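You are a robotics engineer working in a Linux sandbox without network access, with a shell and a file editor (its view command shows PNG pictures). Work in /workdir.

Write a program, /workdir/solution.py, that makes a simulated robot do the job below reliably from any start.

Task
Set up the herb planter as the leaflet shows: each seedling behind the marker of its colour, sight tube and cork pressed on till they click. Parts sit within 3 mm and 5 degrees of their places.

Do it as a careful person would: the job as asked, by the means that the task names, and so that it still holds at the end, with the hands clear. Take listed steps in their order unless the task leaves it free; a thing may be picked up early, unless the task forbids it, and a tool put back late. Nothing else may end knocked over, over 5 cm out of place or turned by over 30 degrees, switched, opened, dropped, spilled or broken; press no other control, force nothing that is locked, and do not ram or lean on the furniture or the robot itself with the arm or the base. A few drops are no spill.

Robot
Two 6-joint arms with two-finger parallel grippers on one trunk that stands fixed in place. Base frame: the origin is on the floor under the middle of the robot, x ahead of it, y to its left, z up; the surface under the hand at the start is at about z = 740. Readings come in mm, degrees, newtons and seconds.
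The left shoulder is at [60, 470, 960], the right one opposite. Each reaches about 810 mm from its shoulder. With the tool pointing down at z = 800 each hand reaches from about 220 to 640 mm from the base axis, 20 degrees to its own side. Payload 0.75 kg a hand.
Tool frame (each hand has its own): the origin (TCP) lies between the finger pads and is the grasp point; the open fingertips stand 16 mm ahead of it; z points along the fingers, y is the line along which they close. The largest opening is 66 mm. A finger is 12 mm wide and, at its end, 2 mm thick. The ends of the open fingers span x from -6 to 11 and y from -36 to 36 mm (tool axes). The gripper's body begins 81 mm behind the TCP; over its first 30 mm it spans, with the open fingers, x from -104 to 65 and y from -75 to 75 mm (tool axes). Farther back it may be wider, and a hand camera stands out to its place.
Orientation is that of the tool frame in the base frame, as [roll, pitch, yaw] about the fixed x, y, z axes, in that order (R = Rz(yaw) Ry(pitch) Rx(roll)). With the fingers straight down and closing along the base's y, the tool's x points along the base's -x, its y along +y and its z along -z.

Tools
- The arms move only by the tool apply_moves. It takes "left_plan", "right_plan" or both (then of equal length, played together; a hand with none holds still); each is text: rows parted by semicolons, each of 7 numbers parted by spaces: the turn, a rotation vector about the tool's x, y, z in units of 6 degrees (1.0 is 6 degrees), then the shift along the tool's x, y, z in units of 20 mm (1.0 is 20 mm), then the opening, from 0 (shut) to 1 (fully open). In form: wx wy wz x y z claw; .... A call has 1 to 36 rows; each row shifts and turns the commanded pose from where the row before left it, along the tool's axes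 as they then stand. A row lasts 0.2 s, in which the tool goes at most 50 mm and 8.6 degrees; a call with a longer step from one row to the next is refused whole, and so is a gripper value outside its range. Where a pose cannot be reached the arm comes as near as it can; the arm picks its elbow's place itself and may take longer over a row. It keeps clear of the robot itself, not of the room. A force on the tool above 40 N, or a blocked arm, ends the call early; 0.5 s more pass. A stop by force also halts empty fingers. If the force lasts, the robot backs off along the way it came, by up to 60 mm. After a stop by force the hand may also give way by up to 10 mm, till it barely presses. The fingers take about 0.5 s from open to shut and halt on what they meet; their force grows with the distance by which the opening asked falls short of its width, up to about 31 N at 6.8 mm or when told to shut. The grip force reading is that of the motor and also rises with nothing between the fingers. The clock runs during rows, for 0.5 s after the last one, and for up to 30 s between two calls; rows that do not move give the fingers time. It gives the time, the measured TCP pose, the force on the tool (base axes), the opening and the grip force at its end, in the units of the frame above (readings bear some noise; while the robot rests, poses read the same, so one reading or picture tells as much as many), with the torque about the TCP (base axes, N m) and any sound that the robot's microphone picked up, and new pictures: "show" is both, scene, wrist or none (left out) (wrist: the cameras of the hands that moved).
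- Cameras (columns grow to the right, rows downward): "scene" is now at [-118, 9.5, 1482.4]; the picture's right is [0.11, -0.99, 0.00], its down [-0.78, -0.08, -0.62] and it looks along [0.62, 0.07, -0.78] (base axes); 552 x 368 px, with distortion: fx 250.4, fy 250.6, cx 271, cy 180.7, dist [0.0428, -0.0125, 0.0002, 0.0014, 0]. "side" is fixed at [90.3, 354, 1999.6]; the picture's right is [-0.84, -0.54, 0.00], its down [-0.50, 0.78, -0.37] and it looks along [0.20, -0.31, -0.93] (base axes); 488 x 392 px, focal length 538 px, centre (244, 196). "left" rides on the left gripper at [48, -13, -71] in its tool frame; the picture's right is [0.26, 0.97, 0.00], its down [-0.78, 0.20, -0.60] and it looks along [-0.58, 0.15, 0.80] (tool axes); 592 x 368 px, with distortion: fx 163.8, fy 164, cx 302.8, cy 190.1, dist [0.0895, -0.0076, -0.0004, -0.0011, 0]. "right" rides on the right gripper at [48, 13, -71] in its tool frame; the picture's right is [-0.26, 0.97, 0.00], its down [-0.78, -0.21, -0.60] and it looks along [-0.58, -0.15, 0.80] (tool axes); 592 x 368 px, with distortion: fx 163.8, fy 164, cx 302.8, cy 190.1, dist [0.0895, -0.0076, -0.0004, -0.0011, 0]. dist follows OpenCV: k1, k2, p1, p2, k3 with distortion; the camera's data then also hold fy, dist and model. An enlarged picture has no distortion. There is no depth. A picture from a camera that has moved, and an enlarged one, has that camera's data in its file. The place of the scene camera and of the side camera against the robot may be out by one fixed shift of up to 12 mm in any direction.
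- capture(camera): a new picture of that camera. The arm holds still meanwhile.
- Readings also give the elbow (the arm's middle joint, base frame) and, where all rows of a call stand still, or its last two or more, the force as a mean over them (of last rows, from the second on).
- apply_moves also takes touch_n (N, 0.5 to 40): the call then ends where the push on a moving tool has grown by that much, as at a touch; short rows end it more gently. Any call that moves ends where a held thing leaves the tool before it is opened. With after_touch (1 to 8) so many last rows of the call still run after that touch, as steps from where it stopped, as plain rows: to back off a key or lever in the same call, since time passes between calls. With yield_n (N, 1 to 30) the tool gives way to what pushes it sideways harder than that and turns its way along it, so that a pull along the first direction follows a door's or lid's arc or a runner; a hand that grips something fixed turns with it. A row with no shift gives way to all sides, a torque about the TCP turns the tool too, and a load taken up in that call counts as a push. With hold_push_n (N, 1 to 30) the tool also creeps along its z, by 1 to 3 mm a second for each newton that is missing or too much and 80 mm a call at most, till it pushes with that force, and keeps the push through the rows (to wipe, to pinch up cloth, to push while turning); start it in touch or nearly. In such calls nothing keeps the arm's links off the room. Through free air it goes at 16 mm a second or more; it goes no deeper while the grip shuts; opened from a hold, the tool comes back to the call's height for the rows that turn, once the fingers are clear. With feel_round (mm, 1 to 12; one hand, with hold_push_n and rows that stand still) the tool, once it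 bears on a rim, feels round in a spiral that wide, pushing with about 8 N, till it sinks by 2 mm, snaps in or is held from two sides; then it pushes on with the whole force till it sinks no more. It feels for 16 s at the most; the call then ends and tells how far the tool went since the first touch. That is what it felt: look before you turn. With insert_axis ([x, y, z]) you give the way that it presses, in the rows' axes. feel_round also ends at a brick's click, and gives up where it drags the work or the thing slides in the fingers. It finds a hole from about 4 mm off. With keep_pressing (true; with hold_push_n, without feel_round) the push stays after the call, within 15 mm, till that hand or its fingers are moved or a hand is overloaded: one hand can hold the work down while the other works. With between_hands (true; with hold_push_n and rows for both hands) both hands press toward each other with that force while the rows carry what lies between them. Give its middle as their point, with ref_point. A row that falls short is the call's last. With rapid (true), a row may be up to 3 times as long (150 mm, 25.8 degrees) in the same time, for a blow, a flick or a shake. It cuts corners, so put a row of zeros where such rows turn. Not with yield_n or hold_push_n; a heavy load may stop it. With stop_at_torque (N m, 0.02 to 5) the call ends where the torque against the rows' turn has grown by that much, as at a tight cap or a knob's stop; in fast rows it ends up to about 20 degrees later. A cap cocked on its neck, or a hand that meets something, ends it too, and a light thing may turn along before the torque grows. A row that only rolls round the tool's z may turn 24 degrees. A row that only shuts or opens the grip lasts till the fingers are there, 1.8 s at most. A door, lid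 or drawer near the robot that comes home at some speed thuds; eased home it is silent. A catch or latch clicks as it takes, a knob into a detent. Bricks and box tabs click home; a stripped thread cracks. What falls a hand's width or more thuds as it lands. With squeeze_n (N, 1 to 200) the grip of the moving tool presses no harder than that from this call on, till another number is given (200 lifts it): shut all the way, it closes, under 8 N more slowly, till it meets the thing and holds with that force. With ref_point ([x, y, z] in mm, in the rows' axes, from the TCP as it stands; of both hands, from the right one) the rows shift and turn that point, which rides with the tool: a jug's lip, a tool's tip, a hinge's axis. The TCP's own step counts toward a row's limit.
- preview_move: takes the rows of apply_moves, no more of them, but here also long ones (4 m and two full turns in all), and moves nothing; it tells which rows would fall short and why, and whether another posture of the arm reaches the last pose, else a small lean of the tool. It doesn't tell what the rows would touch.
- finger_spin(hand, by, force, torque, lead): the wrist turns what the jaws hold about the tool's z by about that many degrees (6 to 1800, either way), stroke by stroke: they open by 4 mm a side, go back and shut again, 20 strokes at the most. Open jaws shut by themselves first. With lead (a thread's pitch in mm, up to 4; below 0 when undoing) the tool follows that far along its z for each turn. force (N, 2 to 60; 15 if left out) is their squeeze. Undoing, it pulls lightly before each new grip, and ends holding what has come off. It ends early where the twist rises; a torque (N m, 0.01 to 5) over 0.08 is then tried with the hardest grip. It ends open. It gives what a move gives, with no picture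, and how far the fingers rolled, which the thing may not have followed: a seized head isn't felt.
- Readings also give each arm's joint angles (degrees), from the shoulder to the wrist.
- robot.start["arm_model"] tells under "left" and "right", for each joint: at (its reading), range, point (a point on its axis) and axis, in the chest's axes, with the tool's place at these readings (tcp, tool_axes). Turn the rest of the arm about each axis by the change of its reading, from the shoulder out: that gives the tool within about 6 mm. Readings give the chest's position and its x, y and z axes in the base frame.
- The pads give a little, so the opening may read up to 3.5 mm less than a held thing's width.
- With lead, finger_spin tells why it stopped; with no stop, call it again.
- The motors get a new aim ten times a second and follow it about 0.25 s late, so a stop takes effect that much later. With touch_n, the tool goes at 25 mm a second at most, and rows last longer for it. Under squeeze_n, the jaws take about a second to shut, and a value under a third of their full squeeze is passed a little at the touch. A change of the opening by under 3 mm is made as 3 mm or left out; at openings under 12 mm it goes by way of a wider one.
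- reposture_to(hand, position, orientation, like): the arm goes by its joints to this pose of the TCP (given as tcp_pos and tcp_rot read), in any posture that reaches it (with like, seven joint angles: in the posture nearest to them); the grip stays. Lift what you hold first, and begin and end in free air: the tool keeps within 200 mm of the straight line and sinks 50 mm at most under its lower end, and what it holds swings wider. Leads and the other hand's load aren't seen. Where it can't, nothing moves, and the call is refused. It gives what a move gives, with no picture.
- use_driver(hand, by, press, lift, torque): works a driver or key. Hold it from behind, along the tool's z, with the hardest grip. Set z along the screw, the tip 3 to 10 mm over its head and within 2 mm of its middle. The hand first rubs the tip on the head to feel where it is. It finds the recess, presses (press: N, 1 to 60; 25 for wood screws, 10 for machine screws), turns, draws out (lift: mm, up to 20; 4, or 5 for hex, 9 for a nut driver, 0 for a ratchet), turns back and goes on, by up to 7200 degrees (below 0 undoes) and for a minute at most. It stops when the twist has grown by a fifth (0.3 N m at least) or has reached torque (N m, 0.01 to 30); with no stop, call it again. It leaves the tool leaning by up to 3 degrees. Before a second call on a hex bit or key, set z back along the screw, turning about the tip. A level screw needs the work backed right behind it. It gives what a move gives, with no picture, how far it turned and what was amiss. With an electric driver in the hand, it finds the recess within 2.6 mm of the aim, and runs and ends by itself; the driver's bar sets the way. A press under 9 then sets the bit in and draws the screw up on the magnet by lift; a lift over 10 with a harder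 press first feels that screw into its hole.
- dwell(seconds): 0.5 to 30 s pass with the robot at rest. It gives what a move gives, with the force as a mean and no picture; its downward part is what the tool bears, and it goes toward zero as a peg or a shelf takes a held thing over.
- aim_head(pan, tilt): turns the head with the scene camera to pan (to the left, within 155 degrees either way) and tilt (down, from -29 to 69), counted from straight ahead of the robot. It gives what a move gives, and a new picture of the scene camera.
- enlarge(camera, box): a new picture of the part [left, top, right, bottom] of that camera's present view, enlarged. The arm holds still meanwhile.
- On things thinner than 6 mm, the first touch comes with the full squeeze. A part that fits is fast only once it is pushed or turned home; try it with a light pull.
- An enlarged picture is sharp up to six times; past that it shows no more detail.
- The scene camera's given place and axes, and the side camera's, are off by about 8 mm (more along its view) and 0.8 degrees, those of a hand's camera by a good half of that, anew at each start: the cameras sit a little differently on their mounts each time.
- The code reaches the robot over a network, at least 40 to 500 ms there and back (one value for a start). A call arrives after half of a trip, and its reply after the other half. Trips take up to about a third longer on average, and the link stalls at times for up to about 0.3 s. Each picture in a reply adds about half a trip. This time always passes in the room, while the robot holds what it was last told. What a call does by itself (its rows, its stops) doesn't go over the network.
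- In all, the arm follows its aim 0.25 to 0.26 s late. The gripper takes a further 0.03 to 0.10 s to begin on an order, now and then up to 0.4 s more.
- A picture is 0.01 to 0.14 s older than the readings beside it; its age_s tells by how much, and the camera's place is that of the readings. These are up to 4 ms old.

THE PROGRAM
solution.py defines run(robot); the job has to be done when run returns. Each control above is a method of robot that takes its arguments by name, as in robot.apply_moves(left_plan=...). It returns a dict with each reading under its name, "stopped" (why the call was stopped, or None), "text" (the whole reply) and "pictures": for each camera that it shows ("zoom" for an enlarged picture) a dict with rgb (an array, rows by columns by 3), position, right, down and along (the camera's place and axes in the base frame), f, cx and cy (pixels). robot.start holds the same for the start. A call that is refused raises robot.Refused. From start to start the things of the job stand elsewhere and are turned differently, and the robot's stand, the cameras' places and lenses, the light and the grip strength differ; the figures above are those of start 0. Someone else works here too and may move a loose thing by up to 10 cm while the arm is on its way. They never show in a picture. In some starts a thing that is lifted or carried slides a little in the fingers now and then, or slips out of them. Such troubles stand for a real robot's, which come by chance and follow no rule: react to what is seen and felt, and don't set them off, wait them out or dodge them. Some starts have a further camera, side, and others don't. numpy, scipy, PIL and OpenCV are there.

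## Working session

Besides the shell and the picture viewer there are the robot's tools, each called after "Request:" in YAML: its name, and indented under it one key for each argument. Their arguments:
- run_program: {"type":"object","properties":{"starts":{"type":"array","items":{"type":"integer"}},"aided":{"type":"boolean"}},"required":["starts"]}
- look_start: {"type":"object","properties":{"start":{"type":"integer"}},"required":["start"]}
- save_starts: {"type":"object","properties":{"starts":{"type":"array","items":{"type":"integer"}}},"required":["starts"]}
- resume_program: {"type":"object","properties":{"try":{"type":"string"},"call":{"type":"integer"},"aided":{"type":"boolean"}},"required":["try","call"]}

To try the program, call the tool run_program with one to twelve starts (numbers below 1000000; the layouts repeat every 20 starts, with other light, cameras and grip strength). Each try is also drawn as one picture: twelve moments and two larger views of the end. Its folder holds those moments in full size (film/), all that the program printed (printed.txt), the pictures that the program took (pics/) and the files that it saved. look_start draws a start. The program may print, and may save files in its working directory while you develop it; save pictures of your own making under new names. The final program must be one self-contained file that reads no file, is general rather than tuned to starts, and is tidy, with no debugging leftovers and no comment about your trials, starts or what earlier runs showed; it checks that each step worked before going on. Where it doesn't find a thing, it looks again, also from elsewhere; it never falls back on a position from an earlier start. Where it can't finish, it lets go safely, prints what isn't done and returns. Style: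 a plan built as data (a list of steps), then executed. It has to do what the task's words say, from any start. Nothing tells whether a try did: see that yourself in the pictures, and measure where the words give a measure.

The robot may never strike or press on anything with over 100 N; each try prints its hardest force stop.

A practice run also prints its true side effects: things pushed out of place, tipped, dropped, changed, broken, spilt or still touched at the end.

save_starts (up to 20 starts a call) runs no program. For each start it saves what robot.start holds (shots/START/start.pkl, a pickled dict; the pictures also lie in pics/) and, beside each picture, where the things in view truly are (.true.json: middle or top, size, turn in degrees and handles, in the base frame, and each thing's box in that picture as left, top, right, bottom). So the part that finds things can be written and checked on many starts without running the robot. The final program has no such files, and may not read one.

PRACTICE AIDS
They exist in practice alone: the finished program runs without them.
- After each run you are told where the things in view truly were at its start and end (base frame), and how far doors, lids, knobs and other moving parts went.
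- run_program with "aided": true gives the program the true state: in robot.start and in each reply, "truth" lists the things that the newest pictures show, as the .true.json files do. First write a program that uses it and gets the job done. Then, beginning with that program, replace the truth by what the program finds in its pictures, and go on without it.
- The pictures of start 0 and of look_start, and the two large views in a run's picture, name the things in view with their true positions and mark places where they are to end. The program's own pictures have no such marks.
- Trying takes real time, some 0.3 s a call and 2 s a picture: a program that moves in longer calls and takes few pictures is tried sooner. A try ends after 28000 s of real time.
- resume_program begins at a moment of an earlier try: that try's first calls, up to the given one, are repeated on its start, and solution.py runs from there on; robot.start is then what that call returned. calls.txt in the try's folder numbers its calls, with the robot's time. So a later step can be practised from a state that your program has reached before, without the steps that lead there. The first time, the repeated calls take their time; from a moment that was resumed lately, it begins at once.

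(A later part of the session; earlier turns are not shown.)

Request:
run_program:
  starts: [506,507,508,509,510,511,512,513,514,515,516,518]

```text
start 506: the program ran to its end; ended at 1270 s after 758 calls; force stops 1, the hardest at 55 N; side effects: none; picture: runs/052_start506/film.png
truly, at the start (base frame, mm): level float middle [490.0, 245.0, 785.0], turned -90.0 degrees; bamboo deck middle [494.0, 45.0, 763.0], turned -90.0 degrees; slotted plant pot middle [405.0, 240.0, 771.0], turned -90.0 degrees; basil seedling middle [405.0, -73.0, 790.0], turned -90.0 degrees; basil marker middle [630.0, -160.0, 779.0], turned -90.0 degrees; slotted plant pot middle [405.0, 157.0, 771.0], turned -90.0 degrees; chives seedling middle [405.0, -143.0, 797.0], turned -90.0 degrees; chives marker middle [490.0, -160.0, 779.0], turned -90.0 degrees; slotted plant pot middle [405.0, 74.0, 771.0], turned -90.0 degrees; parsley seedling middle [405.0, -3.0, 787.0], turned -90.0 degrees; parsley marker middle [560.0, -160.0, 779.0], turned -90.0 degrees; clear sight tube middle [635.0, 245.0, 774.0], turned -90.0 degrees; cork stopper middle [565.0, 247.0, 765.0], turned -90.0 degrees; knurled gland nut middle [433.0, -275.0, 747.0], turned -90.0 degrees; knurled gland nut middle [502.0, -275.0, 747.0], turned -90.0 degrees; potting board middle [530.0, 45.0, 754.0], turned -90.0 degrees
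truly, at the end (base frame, mm): level float middle [611.0, 167.0, 792.0], turned -86.0 degrees; bamboo deck middle [612.0, 44.0, 807.0], turned -90.0 degrees; slotted plant pot middle [612.0, 114.0, 805.0], turned 147.0 degrees; basil seedling middle [613.0, 114.0, 828.0], turned -95.0 degrees; basil marker middle [567.0, 114.0, 807.0], turned -92.0 degrees; slotted plant pot middle [612.0, 44.0, 805.0], turned -20.0 degrees; chives seedling middle [612.0, 43.0, 835.0], turned -55.0 degrees; chives marker middle [566.0, 44.0, 807.0], turned -89.0 degrees; slotted plant pot middle [612.0, -25.0, 805.0], turned -48.0 degrees; parsley seedling middle [613.0, -25.0, 825.0], turned -44.0 degrees; parsley marker middle [567.0, -25.0, 807.0], turned -89.0 degrees; clear sight tube middle [612.0, 167.0, 835.0], turned -101.0 degrees; cork stopper middle [612.0, -79.0, 813.0], turned -166.0 degrees; green index cap middle [412.0, -452.0, 747.0], turned -90.0 degrees; red index cap middle [412.0, -512.0, 747.0], turned -90.0 degrees; knurled gland nut middle [433.0, -275.0, 747.0], turned -90.0 degrees
Trouble: stopped in row 1 (left hand): the force on the tool passed its limit at 55 N (the readings are from after the stop); the commanded pose is now the measured one
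The planter is set up.

start 507: the program ran to its end; ended at 1145 s after 568 calls; force stops 0; side effects: none; picture: runs/052_start507/film.png
truly, at the start (base frame, mm): level float middle [390.0, 195.0, 785.0], turned -90.0 degrees; bamboo deck middle [394.0, -5.0, 763.0], turned -90.0 degrees; slotted plant pot middle [305.0, 190.0, 771.0], turned -90.0 degrees; basil seedling middle [305.0, -123.0, 790.0], turned -90.0 degrees; basil marker middle [530.0, -210.0, 779.0], turned -90.0 degrees; slotted plant pot middle [305.0, 107.0, 771.0], turned -90.0 degrees; chives seedling middle [305.0, -193.0, 797.0], turned -90.0 degrees; chives marker middle [390.0, -210.0, 779.0], turned -90.0 degrees; slotted plant pot middle [305.0, 24.0, 771.0], turned -90.0 degrees; parsley seedling middle [305.0, -53.0, 787.0], turned -90.0 degrees; parsley marker middle [460.0, -210.0, 779.0], turned -90.0 degrees; clear sight tube middle [535.0, 195.0, 774.0], turned -90.0 degrees; cork stopper middle [465.0, 197.0, 765.0], turned -90.0 degrees; blue planter trough middle [503.0, -5.0, 777.0], turned -90.0 degrees; potting board middle [430.0, -5.0, 754.0], turned -90.0 degrees; breakfast tray middle [438.0, 394.0, 756.0], turned -90.0 degrees
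truly, at the end (base frame, mm): level float middle [510.0, 118.0, 792.0], turned -100.0 degrees; bamboo deck middle [510.0, -6.0, 807.0], turned -90.0 degrees; slotted plant pot middle [510.0, 64.0, 805.0], turned -121.0 degrees; basil seedling middle [510.0, 63.0, 828.0], turned -86.0 degrees; basil marker middle [467.0, 65.0, 807.0], turned -89.0 degrees; slotted plant pot middle [510.0, -5.0, 805.0], turned -110.0 degrees; chives seedling middle [511.0, -5.0, 835.0], turned -35.0 degrees; chives marker middle [466.0, -5.0, 807.0], turned -90.0 degrees; slotted plant pot middle [510.0, -75.0, 805.0], turned -99.0 degrees; parsley seedling middle [511.0, -75.0, 825.0], turned -105.0 degrees; parsley marker middle [466.0, -76.0, 807.0], turned -90.0 degrees; clear sight tube middle [510.0, 117.0, 835.0], turned -100.0 degrees; cork stopper middle [510.0, -129.0, 813.0], turned -179.0 degrees; knurled gland nut middle [333.0, -325.0, 747.0], turned -90.0 degrees; green index cap middle [312.0, -502.0, 747.0], turned -90.0 degrees; knurled gland nut middle [402.0, -325.0, 747.0], turned -90.0 degrees
The planter is set up.

start 508: the program ran to its end; ended at 1222 s after 624 calls; force stops 0; side effects: none; picture: runs/052_start508/film.png
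truly, at the start (base frame, mm): level float middle [440.0, 145.0, 785.0], turned -90.0 degrees; bamboo deck middle [444.0, -55.0, 763.0], turned -90.0 degrees; slotted plant pot middle [355.0, 140.0, 771.0], turned -90.0 degrees; basil seedling middle [355.0, -173.0, 790.0], turned -90.0 degrees; basil marker middle [580.0, -260.0, 779.0], turned -90.0 degrees; slotted plant pot middle [355.0, 57.0, 771.0], turned -90.0 degrees; chives seedling middle [355.0, -243.0, 797.0], turned -90.0 degrees; chives marker middle [440.0, -260.0, 779.0], turned -90.0 degrees; slotted plant pot middle [355.0, -26.0, 771.0], turned -90.0 degrees; parsley seedling middle [355.0, -103.0, 787.0], turned -90.0 degrees; parsley marker middle [510.0, -260.0, 779.0], turned -90.0 degrees; clear sight tube middle [585.0, 145.0, 774.0], turned -90.0 degrees; cork stopper middle [515.0, 147.0, 765.0], turned -90.0 degrees; knurled gland nut middle [383.0, -375.0, 747.0], turned -90.0 degrees; potting board middle [480.0, -55.0, 754.0], turned -90.0 degrees; knurled gland nut middle [452.0, -375.0, 747.0], turned -90.0 degrees
truly, at the end (base frame, mm): level float middle [561.0, 67.0, 792.0], turned -80.0 degrees; bamboo deck middle [560.0, -55.0, 807.0], turned -90.0 degrees; slotted plant pot middle [561.0, 15.0, 805.0], turned -96.0 degrees; basil seedling middle [561.0, 14.0, 828.0], turned -101.0 degrees; basil marker middle [516.0, 15.0, 807.0], turned -89.0 degrees; slotted plant pot middle [561.0, -54.0, 805.0], turned -120.0 degrees; chives seedling middle [561.0, -54.0, 835.0], turned -150.0 degrees; chives marker middle [516.0, -55.0, 807.0], turned -90.0 degrees; slotted plant pot middle [561.0, -124.0, 805.0], turned -90.0 degrees; parsley seedling middle [562.0, -123.0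, 825.0], turned -106.0 degrees; parsley marker middle [516.0, -125.0, 807.0], turned -90.0 degrees; clear sight tube middle [560.0, 68.0, 835.0], turned -91.0 degrees; cork stopper middle [561.0, -178.0, 813.0], turned -170.0 degrees; knurled gland nut middle [383.0, -375.0, 747.0], turned -90.0 degrees; knurled gland nut middle [452.0, -375.0, 747.0], turned -90.0 degrees; green index cap middle [362.0, -552.0, 747.0], turned -90.0 degrees
Trouble: the chives seedling has slipped out of the right hand
The planter is set up.

start 509: the program ran to its end; ended at 950 s after 594 calls; force stops 0; side effects: none; picture: runs/052_start509/film.png
truly, at the start (base frame, mm): level float middle [390.0, 145.0, 785.0], turned -90.0 degrees; bamboo deck middle [394.0, -55.0, 763.0], turned -90.0 degrees; slotted plant pot middle [305.0, 140.0, 771.0], turned -90.0 degrees; basil seedling middle [305.0, -173.0, 790.0], turned -90.0 degrees; basil marker middle [530.0, -260.0, 779.0], turned -90.0 degrees; slotted plant pot middle [305.0, 57.0, 771.0], turned -90.0 degrees; chives seedling middle [305.0, -243.0, 797.0], turned -90.0 degrees; chives marker middle [390.0, -260.0, 779.0], turned -90.0 degrees; slotted plant pot middle [305.0, -26.0, 771.0], turned -90.0 degrees; parsley seedling middle [305.0, -103.0, 787.0], turned -90.0 degrees; parsley marker middle [460.0, -260.0, 779.0], turned -90.0 degrees; clear sight tube middle [535.0, 145.0, 774.0], turned -90.0 degrees; cork stopper middle [465.0, 147.0, 765.0], turned -90.0 degrees; potting board middle [430.0, -55.0, 754.0], turned -90.0 degrees; blue planter trough middle [503.0, -55.0, 777.0], turned -90.0 degrees; knurled gland nut middle [333.0, -375.0, 747.0], turned -90.0 degrees
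truly, at the end (base frame, mm): level float middle [510.0, 68.0, 792.0], turned -90.0 degrees; bamboo deck middle [511.0, -55.0, 807.0], turned -90.0 degrees; slotted plant pot middle [511.0, 15.0, 805.0], turned -109.0 degrees; basil seedling middle [511.0, 15.0, 828.0], turned -103.0 degrees; basil marker middle [466.0, 15.0, 807.0], turned -90.0 degrees; slotted plant pot middle [512.0, -55.0, 805.0], turned -101.0 degrees; chives seedling middle [512.0, -55.0, 835.0], turned -137.0 degrees; chives marker middle [466.0, -55.0, 807.0], turned -90.0 degrees; slotted plant pot middle [511.0, -125.0, 805.0], turned -100.0 degrees; parsley seedling middle [512.0, -125.0, 825.0], turned -105.0 degrees; parsley marker middle [466.0, -125.0, 807.0], turned -90.0 degrees; clear sight tube middle [511.0, 68.0, 835.0], turned -90.0 degrees; cork stopper middle [511.0, -178.0, 813.0], turned -164.0 degrees; knurled gland nut middle [333.0, -375.0, 747.0], turned -90.0 degrees; knurled gland nut middle [402.0, -375.0, 747.0], turned -90.0 degrees; green index cap middle [312.0, -552.0, 747.0], turned -90.0 degrees
The planter is set up.

start 510: the program ran to its end; ended at 1010 s after 623 calls; force stops 0; side effects: none; picture: runs/052_start510/film.png
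truly, at the start (base frame, mm): level float middle [440.0, 245.0, 785.0], turned -90.0 degrees; bamboo deck middle [444.0, 45.0, 763.0], turned -90.0 degrees; slotted plant pot middle [355.0, 240.0, 771.0], turned -90.0 degrees; basil seedling middle [355.0, -73.0, 790.0], turned -90.0 degrees; basil marker middle [580.0, -160.0, 779.0], turned -90.0 degrees; slotted plant pot middle [355.0, 157.0, 771.0], turned -90.0 degrees; chives seedling middle [355.0, -143.0, 797.0], turned -90.0 degrees; chives marker middle [440.0, -160.0, 779.0], turned -90.0 degrees; slotted plant pot middle [355.0, 74.0, 771.0], turned -90.0 degrees; parsley seedling middle [355.0, -3.0, 787.0], turned -90.0 degrees; parsley marker middle [510.0, -160.0, 779.0], turned -90.0 degrees; clear sight tube middle [585.0, 245.0, 774.0], turned -90.0 degrees; cork stopper middle [515.0, 247.0, 765.0], turned -90.0 degrees; knurled gland nut middle [383.0, -275.0, 747.0], turned -90.0 degrees; knurled gland nut middle [452.0, -275.0, 747.0], turned -90.0 degrees; knurled gland nut middle [521.0, -275.0, 747.0], turned -90.0 degrees
truly, at the end (base frame, mm): level float middle [560.0, 168.0, 792.0], turned -90.0 degrees; bamboo deck middle [561.0, 44.0, 807.0], turned -90.0 degrees; slotted plant pot middle [560.0, 114.0, 805.0], turned -61.0 degrees; basil seedling middle [560.0, 114.0, 828.0], turned -87.0 degrees; basil marker middle [516.0, 114.0, 807.0], turned -91.0 degrees; slotted plant pot middle [561.0, 44.0, 805.0], turned -43.0 degrees; chives seedling middle [560.0, 44.0, 835.0], turned -36.0 degrees; chives marker middle [516.0, 45.0, 807.0], turned -90.0 degrees; slotted plant pot middle [561.0, -26.0, 805.0], turned -47.0 degrees; parsley seedling middle [562.0, -27.0, 825.0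], turned -78.0 degrees; parsley marker middle [516.0, -26.0, 807.0], turned -89.0 degrees; clear sight tube middle [560.0, 167.0, 835.0], turned -100.0 degrees; cork stopper middle [561.0, -79.0, 813.0], turned -170.0 degrees; green index cap middle [362.0, -452.0, 747.0], turned -90.0 degrees; red index cap middle [362.0, -512.0, 747.0], turned -90.0 degrees; knurled gland nut middle [383.0, -275.0, 747.0], turned -90.0 degrees
The planter is set up.

start 511: the program ran to its end; ended at 1089 s after 639 calls; force stops 0; side effects: none; picture: runs/052_start511/film.png
truly, at the start (base frame, mm): level float middle [440.0, 195.0, 785.0], turned -90.0 degrees; bamboo deck middle [444.0, -5.0, 763.0], turned -90.0 degrees; slotted plant pot middle [355.0, 190.0, 771.0], turned -90.0 degrees; basil seedling middle [355.0, -123.0, 790.0], turned -90.0 degrees; basil marker middle [580.0, -210.0, 779.0], turned -90.0 degrees; slotted plant pot middle [355.0, 107.0, 771.0], turned -90.0 degrees; chives seedling middle [355.0, -193.0, 797.0], turned -90.0 degrees; chives marker middle [440.0, -210.0, 779.0], turned -90.0 degrees; slotted plant pot middle [355.0, 24.0, 771.0], turned -90.0 degrees; parsley seedling middle [355.0, -53.0, 787.0], turned -90.0 degrees; parsley marker middle [510.0, -210.0, 779.0], turned -90.0 degrees; clear sight tube middle [585.0, 195.0, 774.0], turned -90.0 degrees; cork stopper middle [515.0, 197.0, 765.0], turned -90.0 degrees; potting board middle [480.0, -5.0, 754.0], turned -90.0 degrees; knurled gland nut middle [383.0, -325.0, 747.0], turned -90.0 degrees; blue planter trough middle [553.0, -5.0, 777.0], turned -90.0 degrees
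truly, at the end (base frame, mm): level float middle [560.0, 118.0, 792.0], turned -89.0 degrees; bamboo deck middle [559.0, -4.0, 807.0], turned -90.0 degrees; slotted plant pot middle [559.0, 66.0, 805.0], turned -60.0 degrees; basil seedling middle [559.0, 66.0, 828.0], turned -94.0 degrees; basil marker middle [516.0, 65.0, 807.0], turned -92.0 degrees; slotted plant pot middle [560.0, -5.0, 805.0], turned -119.0 degrees; chives seedling middle [560.0, -5.0, 835.0], turned -44.0 degrees; chives marker middle [515.0, -5.0, 807.0], turned -90.0 degrees; slotted plant pot middle [559.0, -75.0, 805.0], turned -114.0 degrees; parsley seedling middle [560.0, -75.0, 825.0], turned -66.0 degrees; parsley marker middle [515.0, -75.0, 807.0], turned -90.0 degrees; clear sight tube middle [559.0, 119.0, 835.0], turned -99.0 degrees; cork stopper middle [560.0, -127.0, 813.0], turned -164.0 degrees; knurled gland nut middle [383.0, -325.0, 747.0], turned -90.0 degrees; green index cap middle [362.0, -502.0, 747.0], turned -90.0 degrees; knurled gland nut middle [452.0, -325.0, 747.0], turned -90.0 degrees
The planter is set up.

start 512: the program ran to its end; ended at 1050 s after 622 calls; force stops 0; side effects: none; picture: runs/052_start512/film.png
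truly, at the start (base frame, mm): level float middle [440.0, 245.0, 785.0], turned -90.0 degrees; bamboo deck middle [444.0, 45.0, 763.0], turned -90.0 degrees; slotted plant pot middle [355.0, 240.0, 771.0], turned -90.0 degrees; basil seedling middle [355.0, -73.0, 790.0], turned -90.0 degrees; basil marker middle [580.0, -160.0, 779.0], turned -90.0 degrees; slotted plant pot middle [355.0, 157.0, 771.0], turned -90.0 degrees; chives seedling middle [355.0, -143.0, 797.0], turned -90.0 degrees; chives marker middle [440.0, -160.0, 779.0], turned -90.0 degrees; slotted plant pot middle [355.0, 74.0, 771.0], turned -90.0 degrees; parsley seedling middle [355.0, -3.0, 787.0], turned -90.0 degrees; parsley marker middle [510.0, -160.0, 779.0], turned -90.0 degrees; clear sight tube middle [585.0, 245.0, 774.0], turned -90.0 degrees; cork stopper middle [515.0, 247.0, 765.0], turned -90.0 degrees; breakfast tray middle [488.0, 444.0, 756.0], turned -90.0 degrees; potting board middle [480.0, 45.0, 754.0], turned -90.0 degrees; knurled gland nut middle [383.0, -275.0, 747.0], turned -90.0 degrees
truly, at the end (base frame, mm): level float middle [561.0, 167.0, 792.0], turned -91.0 degrees; bamboo deck middle [561.0, 44.0, 807.0], turned -90.0 degrees; slotted plant pot middle [562.0, 114.0, 805.0], turned -140.0 degrees; basil seedling middle [562.0, 113.0, 828.0], turned -94.0 degrees; basil marker middle [517.0, 115.0, 807.0], turned -91.0 degrees; slotted plant pot middle [561.0, 44.0, 805.0], turned -141.0 degrees; chives seedling middle [561.0, 44.0, 835.0], turned -53.0 degrees; chives marker middle [516.0, 45.0, 807.0], turned -89.0 degrees; slotted plant pot middle [561.0, -25.0, 805.0], turned -48.0 degrees; parsley seedling middle [562.0, -25.0, 825.0], turned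 -63.0 degrees; parsley marker middle [516.0, -25.0, 807.0], turned -90.0 degrees; clear sight tube middle [561.0, 167.0, 835.0], turned -100.0 degrees; cork stopper middle [561.0, -79.0, 813.0], turned -168.0 degrees; green index cap middle [362.0, -452.0, 747.0], turned -90.0 degrees; red index cap middle [362.0, -512.0, 747.0], turned -90.0 degrees; knurled gland nut middle [383.0, -275.0, 747.0], turned -90.0 degrees
Trouble: the parsley seedling has slipped out of the right hand
The planter is set up.

start 513: the program ran to its end; ended at 1019 s after 577 calls; force stops 0; side effects: none; picture: runs/052_start513/film.png
truly, at the start (base frame, mm): level float middle [390.0, 145.0, 785.0], turned -90.0 degrees; bamboo deck middle [394.0, -55.0, 763.0], turned -90.0 degrees; slotted plant pot middle [305.0, 140.0, 771.0], turned -90.0 degrees; basil seedling middle [305.0, -173.0, 790.0], turned -90.0 degrees; basil marker middle [530.0, -260.0, 779.0], turned -90.0 degrees; slotted plant pot middle [305.0, 57.0, 771.0], turned -90.0 degrees; chives seedling middle [305.0, -243.0, 797.0], turned -90.0 degrees; chives marker middle [390.0, -260.0, 779.0], turned -90.0 degrees; slotted plant pot middle [305.0, -26.0, 771.0], turned -90.0 degrees; parsley seedling middle [305.0, -103.0, 787.0], turned -90.0 degrees; parsley marker middle [460.0, -260.0, 779.0], turned -90.0 degrees; clear sight tube middle [535.0, 145.0, 774.0], turned -90.0 degrees; cork stopper middle [465.0, 147.0, 765.0], turned -90.0 degrees; potting board middle [430.0, -55.0, 754.0], turned -90.0 degrees; blue planter trough middle [503.0, -55.0, 777.0], turned -90.0 degrees; knurled gland nut middle [402.0, -375.0, 747.0], turned -90.0 degrees
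truly, at the end (base frame, mm): level float middle [509.0, 68.0, 792.0], turned -88.0 degrees; bamboo deck middle [511.0, -56.0, 807.0], turned -90.0 degrees; slotted plant pot middle [510.0, 13.0, 805.0], turned -112.0 degrees; basil seedling middle [510.0, 13.0, 828.0], turned -95.0 degrees; basil marker middle [465.0, 14.0, 807.0], turned -90.0 degrees; slotted plant pot middle [511.0, -55.0, 805.0], turned -111.0 degrees; chives seedling middle [511.0, -55.0, 835.0], turned -44.0 degrees; chives marker middle [466.0, -55.0, 807.0], turned -90.0 degrees; slotted plant pot middle [512.0, -125.0, 805.0], turned -91.0 degrees; parsley seedling middle [512.0, -125.0, 825.0], turned -106.0 degrees; parsley marker middle [466.0, -125.0, 807.0], turned -90.0 degrees; clear sight tube middle [511.0, 67.0, 835.0], turned -100.0 degrees; cork stopper middle [511.0, -179.0, 813.0], turned -167.0 degrees; knurled gland nut middle [333.0, -375.0, 747.0], turned -90.0 degrees; knurled gland nut middle [402.0, -375.0, 747.0], turned -90.0 degrees; green index cap middle [312.0, -552.0, 747.0], turned -90.0 degrees
The planter is set up.

start 514: the program ran to its end; ended at 937 s after 596 calls; force stops 0; side effects: none; picture: runs/052_start514/film.png
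truly, at the start (base frame, mm): level float middle [390.0, 95.0, 785.0], turned -90.0 degrees; bamboo deck middle [394.0, -105.0, 763.0], turned -90.0 degrees; slotted plant pot middle [305.0, 90.0, 771.0], turned -90.0 degrees; basil seedling middle [305.0, -223.0, 790.0], turned -90.0 degrees; basil marker middle [530.0, -310.0, 779.0], turned -90.0 degrees; slotted plant pot middle [305.0, 7.0, 771.0], turned -90.0 degrees; chives seedling middle [305.0, -293.0, 797.0], turned -90.0 degrees; chives marker middle [390.0, -310.0, 779.0], turned -90.0 degrees; slotted plant pot middle [305.0, -76.0, 771.0], turned -90.0 degrees; parsley seedling middle [305.0, -153.0, 787.0], turned -90.0 degrees; parsley marker middle [460.0, -310.0, 779.0], turned -90.0 degrees; clear sight tube middle [535.0, 95.0, 774.0], turned -90.0 degrees; cork stopper middle [465.0, 97.0, 765.0], turned -90.0 degrees; knurled gland nut middle [333.0, -425.0, 747.0], turned -90.0 degrees; potting board middle [430.0, -105.0, 754.0], turned -90.0 degrees; knurled gland nut middle [402.0, -425.0, 747.0], turned -90.0 degrees
truly, at the end (base frame, mm): level float middle [510.0, 18.0, 792.0], turned -108.0 degrees; bamboo deck middle [510.0, -105.0, 807.0], turned -90.0 degrees; slotted plant pot middle [510.0, -35.0, 805.0], turned -112.0 degrees; basil seedling middle [510.0, -35.0, 828.0], turned -34.0 degrees; basil marker middle [466.0, -34.0, 807.0], turned -90.0 degrees; slotted plant pot middle [511.0, -105.0, 805.0], turned -111.0 degrees; chives seedling middle [511.0, -105.0, 835.0], turned -96.0 degrees; chives marker middle [466.0, -105.0, 807.0], turned -90.0 degrees; slotted plant pot middle [510.0, -175.0, 805.0], turned -101.0 degrees; parsley seedling middle [510.0,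 -175.0, 825.0], turned -105.0 degrees; parsley marker middle [466.0, -175.0, 807.0], turned -90.0 degrees; clear sight tube middle [510.0, 18.0, 835.0], turned -100.0 degrees; cork stopper middle [510.0, -228.0, 813.0], turned -19.0 degrees; knurled gland nut middle [333.0, -425.0, 747.0], turned -90.0 degrees; knurled gland nut middle [402.0, -425.0, 747.0], turned -90.0 degrees; knurled gland nut middle [471.0, -425.0, 747.0], turned -90.0 degrees
The planter is set up.

start 515: the program ran to its end; ended at 1030 s after 638 calls; force stops 0; side effects: none; picture: runs/052_start515/film.png
truly, at the start (base frame, mm): level float middle [390.0, 195.0, 785.0], turned -90.0 degrees; bamboo deck middle [394.0, -5.0, 763.0], turned -90.0 degrees; slotted plant pot middle [305.0, 190.0, 771.0], turned -90.0 degrees; basil seedling middle [305.0, -123.0, 790.0], turned -90.0 degrees; basil marker middle [530.0, -210.0, 779.0], turned -90.0 degrees; slotted plant pot middle [305.0, 107.0, 771.0], turned -90.0 degrees; chives seedling middle [305.0, -193.0, 797.0], turned -90.0 degrees; chives marker middle [390.0, -210.0, 779.0], turned -90.0 degrees; slotted plant pot middle [305.0, 24.0, 771.0], turned -90.0 degrees; parsley seedling middle [305.0, -53.0, 787.0], turned -90.0 degrees; parsley marker middle [460.0, -210.0, 779.0], turned -90.0 degrees; clear sight tube middle [535.0, 195.0, 774.0], turned -90.0 degrees; cork stopper middle [465.0, 197.0, 765.0], turned -90.0 degrees; potting board middle [430.0, -5.0, 754.0], turned -90.0 degrees; knurled gland nut middle [333.0, -325.0, 747.0], turned -90.0 degrees; blue planter trough middle [503.0, -5.0, 777.0], turned -90.0 degrees
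truly, at the end (base frame, mm): level float middle [511.0, 118.0, 792.0], turned -90.0 degrees; bamboo deck middle [512.0, -6.0, 807.0], turned -90.0 degrees; slotted plant pot middle [512.0, 63.0, 805.0], turned -130.0 degrees; basil seedling middle [513.0, 62.0, 828.0], turned -85.0 degrees; basil marker middle [467.0, 65.0, 807.0], turned -89.0 degrees; slotted plant pot middle [512.0, -7.0, 805.0], turned -109.0 degrees; chives seedling middle [513.0, -7.0, 835.0], turned -36.0 degrees; chives marker middle [467.0, -5.0, 807.0], turned -89.0 degrees; slotted plant pot middle [512.0, -76.0, 805.0], turned -68.0 degrees; parsley seedling middle [513.0, -76.0, 825.0], turned -106.0 degrees; parsley marker middle [467.0, -76.0, 807.0], turned -90.0 degrees; clear sight tube middle [512.0, 117.0, 835.0], turned -99.0 degrees; cork stopper middle [511.0, -129.0, 813.0], turned -134.0 degrees; knurled gland nut middle [333.0, -325.0, 747.0], turned -90.0 degrees; green index cap middle [312.0, -502.0, 747.0], turned -90.0 degrees; knurled gland nut middle [402.0, -325.0, 747.0], turned -90.0 degrees
Trouble: the left camera does not show the cork where it was
The planter is set up.

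start 516: the program ran to its end; ended at 1075 s after 610 calls; force stops 0; side effects: none; picture: runs/052_start516/film.png
truly, at the start (base frame, mm): level float middle [440.0, 145.0, 785.0], turned -90.0 degrees; bamboo deck middle [444.0, -55.0, 763.0], turned -90.0 degrees; slotted plant pot middle [355.0, 140.0, 771.0], turned -90.0 degrees; basil seedling middle [355.0, -173.0, 790.0], turned -90.0 degrees; basil marker middle [580.0, -260.0, 779.0], turned -90.0 degrees; slotted plant pot middle [355.0, 57.0, 771.0], turned -90.0 degrees; chives seedling middle [355.0, -243.0, 797.0], turned -90.0 degrees; chives marker middle [440.0, -260.0, 779.0], turned -90.0 degrees; slotted plant pot middle [355.0, -26.0, 771.0], turned -90.0 degrees; parsley seedling middle [355.0, -103.0, 787.0], turned -90.0 degrees; parsley marker middle [510.0, -260.0, 779.0], turned -90.0 degrees; clear sight tube middle [585.0, 145.0, 774.0], turned -90.0 degrees; cork stopper middle [515.0, 147.0, 765.0], turned -90.0 degrees; potting board middle [480.0, -55.0, 754.0], turned -90.0 degrees; knurled gland nut middle [383.0, -375.0, 747.0], turned -90.0 degrees; blue planter trough middle [553.0, -55.0, 777.0], turned -90.0 degrees
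truly, at the end (base frame, mm): level float middle [560.0, 68.0, 792.0], turned -80.0 degrees; bamboo deck middle [561.0, -54.0, 807.0], turned -90.0 degrees; slotted plant pot middle [561.0, 16.0, 805.0], turned -109.0 degrees; basil seedling middle [561.0, 16.0, 828.0], turned -95.0 degrees; basil marker middle [515.0, 15.0, 807.0], turned -89.0 degrees; slotted plant pot middle [561.0, -54.0, 805.0], turned -107.0 degrees; chives seedling middle [561.0, -54.0, 835.0], turned -144.0 degrees; chives marker middle [516.0, -54.0, 807.0], turned -89.0 degrees; slotted plant pot middle [562.0, -123.0, 805.0], turned -90.0 degrees; parsley seedling middle [562.0, -123.0, 825.0], turned -106.0 degrees; parsley marker middle [516.0, -125.0, 807.0], turned -90.0 degrees; clear sight tube middle [560.0, 69.0, 835.0], turned -90.0 degrees; cork stopper middle [561.0, -177.0, 813.0], turned -115.0 degrees; knurled gland nut middle [383.0, -375.0, 747.0], turned -90.0 degrees; knurled gland nut middle [452.0, -375.0, 747.0], turned -90.0 degrees; green index cap middle [362.0, -552.0, 747.0], turned -90.0 degrees
Trouble: the left camera does not show the cork where it was
The planter is set up.

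start 518: the program ran to its end; ended at 1096 s after 664 calls; force stops 0; side effects: none; picture: runs/052_start518/film.png
truly, at the start (base frame, mm): level float middle [390.0, 95.0, 785.0], turned -90.0 degrees; bamboo deck middle [394.0, -105.0, 763.0], turned -90.0 degrees; slotted plant pot middle [305.0, 90.0, 771.0], turned -90.0 degrees; basil seedling middle [305.0, -223.0, 790.0], turned -90.0 degrees; basil marker middle [530.0, -310.0, 779.0], turned -90.0 degrees; slotted plant pot middle [305.0, 7.0, 771.0], turned -90.0 degrees; chives seedling middle [305.0, -293.0, 797.0], turned -90.0 degrees; chives marker middle [390.0, -310.0, 779.0], turned -90.0 degrees; slotted plant pot middle [305.0, -76.0, 771.0], turned -90.0 degrees; parsley seedling middle [305.0, -153.0, 787.0], turned -90.0 degrees; parsley marker middle [460.0, -310.0, 779.0], turned -90.0 degrees; clear sight tube middle [535.0, 95.0, 774.0], turned -90.0 degrees; cork stopper middle [465.0, 97.0, 765.0], turned -90.0 degrees; knurled gland nut middle [402.0, -425.0, 747.0], turned -90.0 degrees; knurled gland nut middle [471.0, -425.0, 747.0], turned -90.0 degrees; gauze strainer middle [534.0, -422.0, 768.0], turned -90.0 degrees
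truly, at the end (base frame, mm): level float middle [514.0, 18.0, 792.0], turned -101.0 degrees; bamboo deck middle [513.0, -104.0, 807.0], turned -91.0 degrees; slotted plant pot middle [515.0, -33.0, 805.0], turned -108.0 degrees; basil seedling middle [515.0, -33.0, 828.0], turned -29.0 degrees; basil marker middle [469.0, -34.0, 807.0], turned -91.0 degrees; slotted plant pot middle [514.0, -103.0, 805.0], turned -105.0 degrees; chives seedling middle [514.0, -103.0, 835.0], turned -45.0 degrees; chives marker middle [468.0, -104.0, 807.0], turned -91.0 degrees; slotted plant pot middle [513.0, -174.0, 805.0], turned -100.0 degrees; parsley seedling middle [514.0, -174.0, 825.0], turned -106.0 degrees; parsley marker middle [468.0, -175.0, 807.0], turned -91.0 degrees; clear sight tube middle [515.0, 19.0, 835.0], turned -100.0 degrees; cork stopper middle [512.0, -227.0, 813.0], turned -158.0 degrees; knurled gland nut middle [333.0, -425.0, 747.0], turned -90.0 degrees; knurled gland nut middle [402.0, -425.0, 747.0], turned -90.0 degrees; breakfast tray middle [438.0, 294.0, 756.0], turned -90.0 degrees
Trouble: the deck has slipped out of the right hand
Trouble: the pot has slipped out of the right hand
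The planter is set up.
```

```bash
cd /workdir && ls runs/052_start518 runs/052_start518/film && grep -n -i "stop" runs/052_start506/calls.txt | head; head -5 runs/052_start506/calls.txt | cut -c1-200; cat dev/drift.py
```

```text
runs/052_start518:
calls.txt
film
film.png
pics
printed.txt
solution.py

runs/052_start518/film:
00_0s.png
01_64s.png
02_109s.png
03_142s.png
04_205s.png
05_294s.png
06_408s.png
07_540s.png
08_741s.png
09_868s.png
10_1020s.png
11_1096s.png
1 2.7 s apply_moves
2 5.6 s apply_moves
3 6.9 s aim_head
4 8.0 s enlarge
5 10.1 s capture
import glob,sys,re,ast,numpy as np
SH={**dict.fromkeys((0,1,2,4,5,7,15,17),(0,0)),**dict.fromkeys((3,9,13),(0,-50)),14:(0,-100),18:(0,-100),8:(50,-50),16:(50,-50),11:(50,0),19:(50,0),10:(50,50),12:(50,50),6:(100,50)}
for d in sorted(sum((glob.glob('/workdir/runs/'+a) for a in sys.argv[1:]),[])):
    try: L=open(d+'/dev.txt').read().split('\n')
    except OSError: continue
    n=int(d.split('start')[-1]); dk=None
    for l in L[-30:]:
        m=re.match(r'bamboo deck (\[.*?\]) (\S+)',l)
        if m: dk=np.array(ast.literal_eval(m[1])),float(m[2])
    if dk is None: continue
    off=dk[0][:2]-(510,-5)-SH[n%20]
    if np.hypot(*off)>=2 or abs(dk[1]+90)>=1: print(d[14:],n%20,off,dk[1]+90)
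    else: print(d[14:],n%20,'ok') if 0 else None
```

View /workdir/runs/052_start518/film.png

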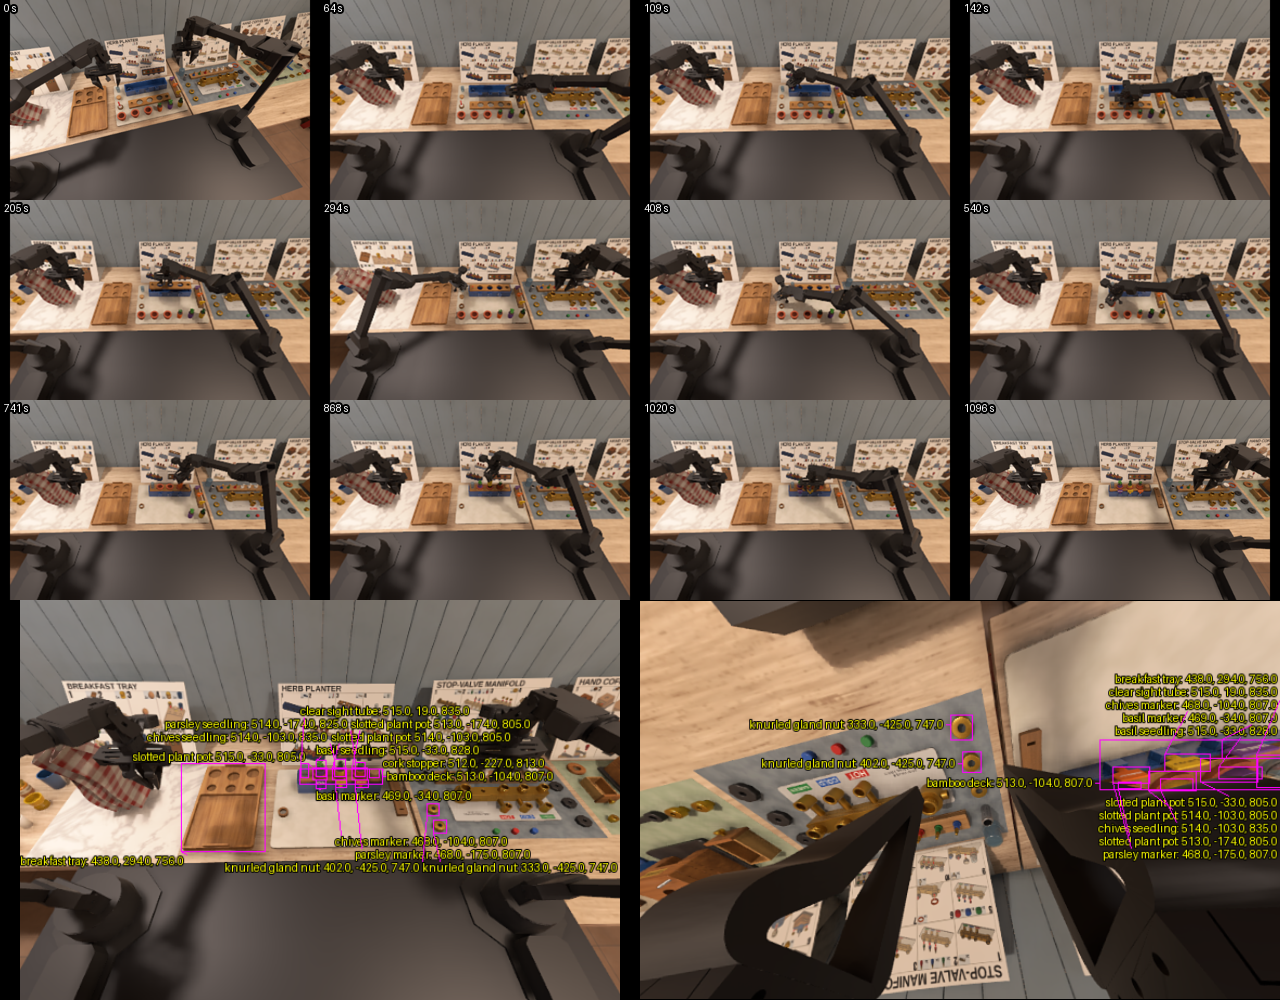

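```bash
cd /workdir && cat dev/drift2.py; python3 dev/drift.py '03[6-9]*' '04*' '051*'; cat dev/dr 2>/dev/null | head -20
```

```text
import pickle,sys,glob,numpy as np
for d in sorted(sum((glob.glob('/workdir/runs/'+a) for a in sys.argv[1:]),[])):
    try: L=pickle.load(open(d+'/log.pkl','rb'))
    except OSError: continue
    last=None; out=[]
    steps=[(int(l.split()[0][1:]),' '.join(l.split()[1:3])) for l in open(d+'/dev.txt') if ' PUT ' in l or 'PRESS' in l or 'FETCH' in l]
    for e in L:
        for q in e['truth'] or ():
            if 'trough' in q['name']:
                c=np.r_[q['centre'][:2],q['yaw']]
                if last is None: first=c
                if last is not None and np.abs(c-last).max()>0.5: out.append('#%s %s %s'%(e['calls'][0],[s for n,s in steps if n<=(e['calls'][0] or 0)][-1:],(c-first).round(1).tolist()))
                last=c
    if out: print(d[14:],' | '.join(out))
036_start246 6 [-1.  1.] -1.0
036_start254 14 [2. 0.] 0.0
039_start331 11 [-3.  2.] -1.0
039_start366 6 [-9. -4.] -2.0
042_start351 11 [-116.    0.] 0.0
042_start418 18 [2. 0.] 0.0
051_start1074 14 [2. 1.] 0.0
051_start1109 9 [-2. -1.] 0.0
#!/bin/bash
# drop story of runs
for d in /workdir/runs/$1; do echo "== $(basename $d)"; grep -v "^#[0-9]* \+\(fit\|off\|line_up\|sink\|push\|PRESS\|shut\|PUT [^s]\|PUT s[^t]\|FETCH.*lean 0\|SCOUT \|survey missing\|calib\|FORCED\)" $d/dev.txt | grep -v "^[a-z ]* \[.*\] -\?[0-9.]* [0-9]* \[\|heard: \|has slipped out\|survey missing \[\] *\(float 0.00\)\? *$" | sed -E 's/ +/ /g; s/float 0.00//; s/\[.travel.*//; s/ marker/-m/g; s/ t [0-9.]+$//; s/trough \[.*//' | cut -c1-${W:-150} | awk '{k=$0; sub(/#[0-9]+/,"",k); if (c[k]++<1) print}' | head -${N:-70}; done
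```

```bash
cd /workdir && awk '{print $1,$2,$4}' runs/052_start506/calls.txt | grep -n "capture\|enlarge" | wc -l; ls runs/052_start506/pics | grep scene; cat runs/052_start506/printed.txt; sed -n 1,3p runs/052_start506/calls.txt; ls runs/052_start518/pics | grep scene
```

```text
289
000_scene.json
000_scene.png
004_scene.json
004_scene.png
006_scene.json
006_scene.png
122_scene.json
122_scene.png
810_scene.json
810_scene.png
Trouble: stopped in row 1 (left hand): the force on the tool passed its limit at 55 N (the readings are from after the stop); the commanded pose is now the measured one
The planter is set up.
1 2.7 s apply_moves
2 5.6 s apply_moves
3 6.9 s aim_head
000_scene.json
000_scene.png
003_scene.json
003_scene.png
005_scene.json
005_scene.png
091_scene.json
091_scene.png
343_scene.json
343_scene.png
711_scene.json
711_scene.png
```

```bash
cd /workdir && python3 dev/drift2.py '042*' '051*' '040*' | cut -c1-400; cat dev/sheet.py; ls runs/052_start506/pics | grep png | sed -n '30,75p' | tr '\n' ' '; sed -n '85,125p' runs/052_start506/calls.txt | tr '\n' ';'
```

```text
040_start326 #152 ['PUT stop'] [1.0, 0.0, 0.0]
040_start346 #668 ['PUT basil'] [1.0, 0.0, 0.0] | #678 ['PUT basil'] [0.0, 0.0, 0.0] | #765 ['PUT parsley'] [1.0, 0.0, 0.0]
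040_start366 #119 ['PUT deck'] [1.0, 0.0, 0.0] | #138 ['FETCH tube'] [0.0, 0.0, 0.0] | #156 ['PUT sight'] [1.0, 0.0, 0.0] | #254 ['FETCH pot'] [0.0, 0.0, 0.0] | #281 ['PUT basil'] [1.0, 0.0, 0.0] | #284 ['PUT basil'] [0.0, 0.0, 0.0]
042_start348 #369 ['PUT parsley'] [1.0, 0.0, 0.0]
042_start352 #384 ['PUT parsley'] [1.0, 0.0, 0.0] | #550 ['PUT basil'] [0.0, 0.0, 0.0] | #553 ['PUT basil'] [1.0, 0.0, 0.0]
042_start374 #198 ['PUT deck'] [0.0, 1.0, 0.0] | #270 ['PUT deck'] [1.0, 1.0, 0.0]
042_start378 #429 ['PUT basil'] [0.0, 1.0, 0.0] | #505 ['PUT basil'] [0.0, 0.0, 0.0]
042_start412 #430 ['PUT basil'] [1.0, 0.0, 0.0] | #543 ['PUT basil'] [0.0, 0.0, 0.0] | #559 ['PUT basil'] [1.0, 0.0, 0.0] | #634 ['PUT parsley'] [0.0, -1.0, 0.0] | #639 ['PUT parsley'] [1.0, 0.0, 0.0]
042_start414 #453 ['PUT basil'] [1.0, 0.0, 0.0] | #519 ['PUT basil'] [0.0, 0.0, 0.0]
042_start416 #395 ['PUT parsley'] [1.0, 0.0, 0.0]
042_start418 #217 ['PUT sight'] [1.0, 0.0, 0.0] | #234 ['FETCH cork'] [0.0, 0.0, 0.0] | #359 ['PUT chives'] [1.0, 0.0, 0.0]
051_start1008 #354 ['PUT parsley'] [0.0, 1.0, 0.0] | #432 ['PUT basil'] [0.0, 0.0, 0.0] | #471 ['PUT chives'] [0.0, 1.0, 0.0] | #487 ['PUT basil'] [0.0, 0.0, 0.0]
051_start1046 #654 ['PUT parsley'] [-1.0, 0.0, 0.0]
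051_start1074 #373 ['PUT parsley'] [1.0, 1.0, 0.0]
051_start1096 #154 ['PUT deck'] [-1.0, 0.0, 0.0] | #239 ['PUT sight'] [0.0, 0.0, 0.0] | #252 ['FETCH cork'] [-1.0, 0.0, 0.0] | #425 ['PUT parsley'] [0.0, 0.0, 0.0] | #665 ['PUT parsley'] [-1.0, 0.0, 0.0] | #673 ['PUT parsley'] [0.0, 0.0, 0.0]
051_start1109 #595 ['PUT parsley'] [-1.0, 0.0, 0.0] | #598 ['PUT parsley'] [-1.0, -1.0, 0.0]
051_start1113 #464 ['PUT chives'] [1.0, 0.0, 0.0]
051_start23 #429 ['PUT basil'] [1.0, 0.0, 0.0] | #536 ['PUT chives'] [0.0, -1.0, 0.0]
import sys,glob
from PIL import Image,ImageDraw
run=sys.argv[1]; lo,hi=int(sys.argv[2]),int(sys.argv[3]); 
fs=[f for f in sorted(glob.glob(f'runs/{run}/pics/*.png'),key=lambda f:int(f.split('/')[-1].split('_')[0])) if lo<=int(f.split('/')[-1].split('_')[0])<=hi]
if len(sys.argv)>4: fs=[f for f in fs if any(k in f for k in sys.argv[4:])]
print([f.split('/')[-1] for f in fs]); fs=fs[:12]
c=3 if len(fs)<=9 else 4; w,h=(560,360) if c==3 else (444,280)
W=Image.new('RGB',(w*c,h*((len(fs)+c-1)//c)))
for i,f in enumerate(fs):
    im=Image.open(f).convert('RGB').resize((w,h),Image.LANCZOS); ImageDraw.Draw(im).text((5,5),f.split('/')[-1],fill=(255,0,0)); W.paste(im,(w*(i%c),h*(i//c)))
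W.save('dev/o.png')
074_zoom.png 076_left.png 080_left.png 081_zoom.png 122_scene.png 123_zoom.png 124_zoom.png 127_left.png 130_left.png 131_zoom.png 137_left.png 138_zoom.png 142_left.png 143_zoom.png 146_left.png 147_zoom.png 151_left.png 152_zoom.png 154_left.png 158_left.png 159_zoom.png 165_left.png 166_zoom.png 171_left.png 172_zoom.png 173_zoom.png 175_left.png 176_zoom.png 177_zoom.png 180_left.png 181_zoom.png 182_zoom.png 185_left.png 186_zoom.png 187_zoom.png 192_left.png 193_zoom.png 194_zoom.png 197_left.png 198_zoom.png 199_zoom.png 202_left.png 203_zoom.png 204_zoom.png 208_left.png 209_zoom.png 85 166.4 s apply_moves;86 167.4 s apply_moves;87 168.5 s apply_moves;88 169.5 s apply_moves;89 171.0 s apply_moves;90 172.4 s apply_moves;91 173.7 s apply_moves;92 174.8 s apply_moves;93 176.0 s apply_moves;94 177.1 s apply_moves;95 178.1 s apply_moves;96 179.6 s apply_moves;97 181.0 s apply_moves;98 181.9 s apply_moves;99 183.6 s apply_moves;100 186.2 s apply_moves;101 190.0 s apply_moves;102 190.1 s capture;103 190.3 s enlarge;104 190.5 s enlarge;105 206.2 s apply_moves;106 206.3 s capture;107 209.3 s apply_moves;108 211.2 s apply_moves;109 211.3 s capture;110 212.1 s enlarge;111 214.2 s apply_moves;112 215.2 s apply_moves;113 216.7 s apply_moves;114 218.1 s apply_moves;115 218.2 s capture;116 219.1 s enlarge;117 221.2 s apply_moves;118 223.3 s apply_moves;119 225.8 s apply_moves;120 226.0 s capture;121 227.1 s enlarge;122 229.8 s apply_moves;123 229.9 s capture;124 230.8 s enlarge;125 233.2 s apply_moves;
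```

```bash
cd /workdir && python3 dev/sheet.py 052_start506 60 131; sed -n '50,101p' runs/052_start506/calls.txt | awk '{printf "%s:%s:%s ", $1,$2,substr($4,1,3)}'
```

```text
['063_left.png', '064_zoom.png', '067_left.png', '068_zoom.png', '073_left.png', '074_zoom.png', '076_left.png', '080_left.png', '081_zoom.png', '122_scene.png', '123_zoom.png', '124_zoom.png', '127_left.png', '130_left.png', '131_zoom.png']
50:117.9:app 51:118.0:cap 52:118.7:enl 53:121.9:app 54:122.0:cap 55:122.8:enl 56:125.2:app 57:126.7:app 58:129.0:app 59:129.1:cap 60:129.7:enl 61:133.6:app 62:133.7:cap 63:138.4:app 64:140.3:app 65:140.4:cap 66:143.0:enl 67:145.3:app 68:146.3:app 69:147.4:app 70:148.4:app 71:149.7:app 72:150.8:app 73:151.8:app 74:152.9:app 75:154.3:app 76:155.8:app 77:157.0:app 78:158.1:app 79:159.1:app 80:160.2:app 81:161.6:app 82:163.1:app 83:164.3:app 84:165.4:app 85:166.4:app 86:167.4:app 87:168.5:app 88:169.5:app 89:171.0:app 90:172.4:app 91:173.7:app 92:174.8:app 93:176.0:app 94:177.1:app 95:178.1:app 96:179.6:app 97:181.0:app 98:181.9:app 99:183.6:app 100:186.2:app 101:190.0:app 
```

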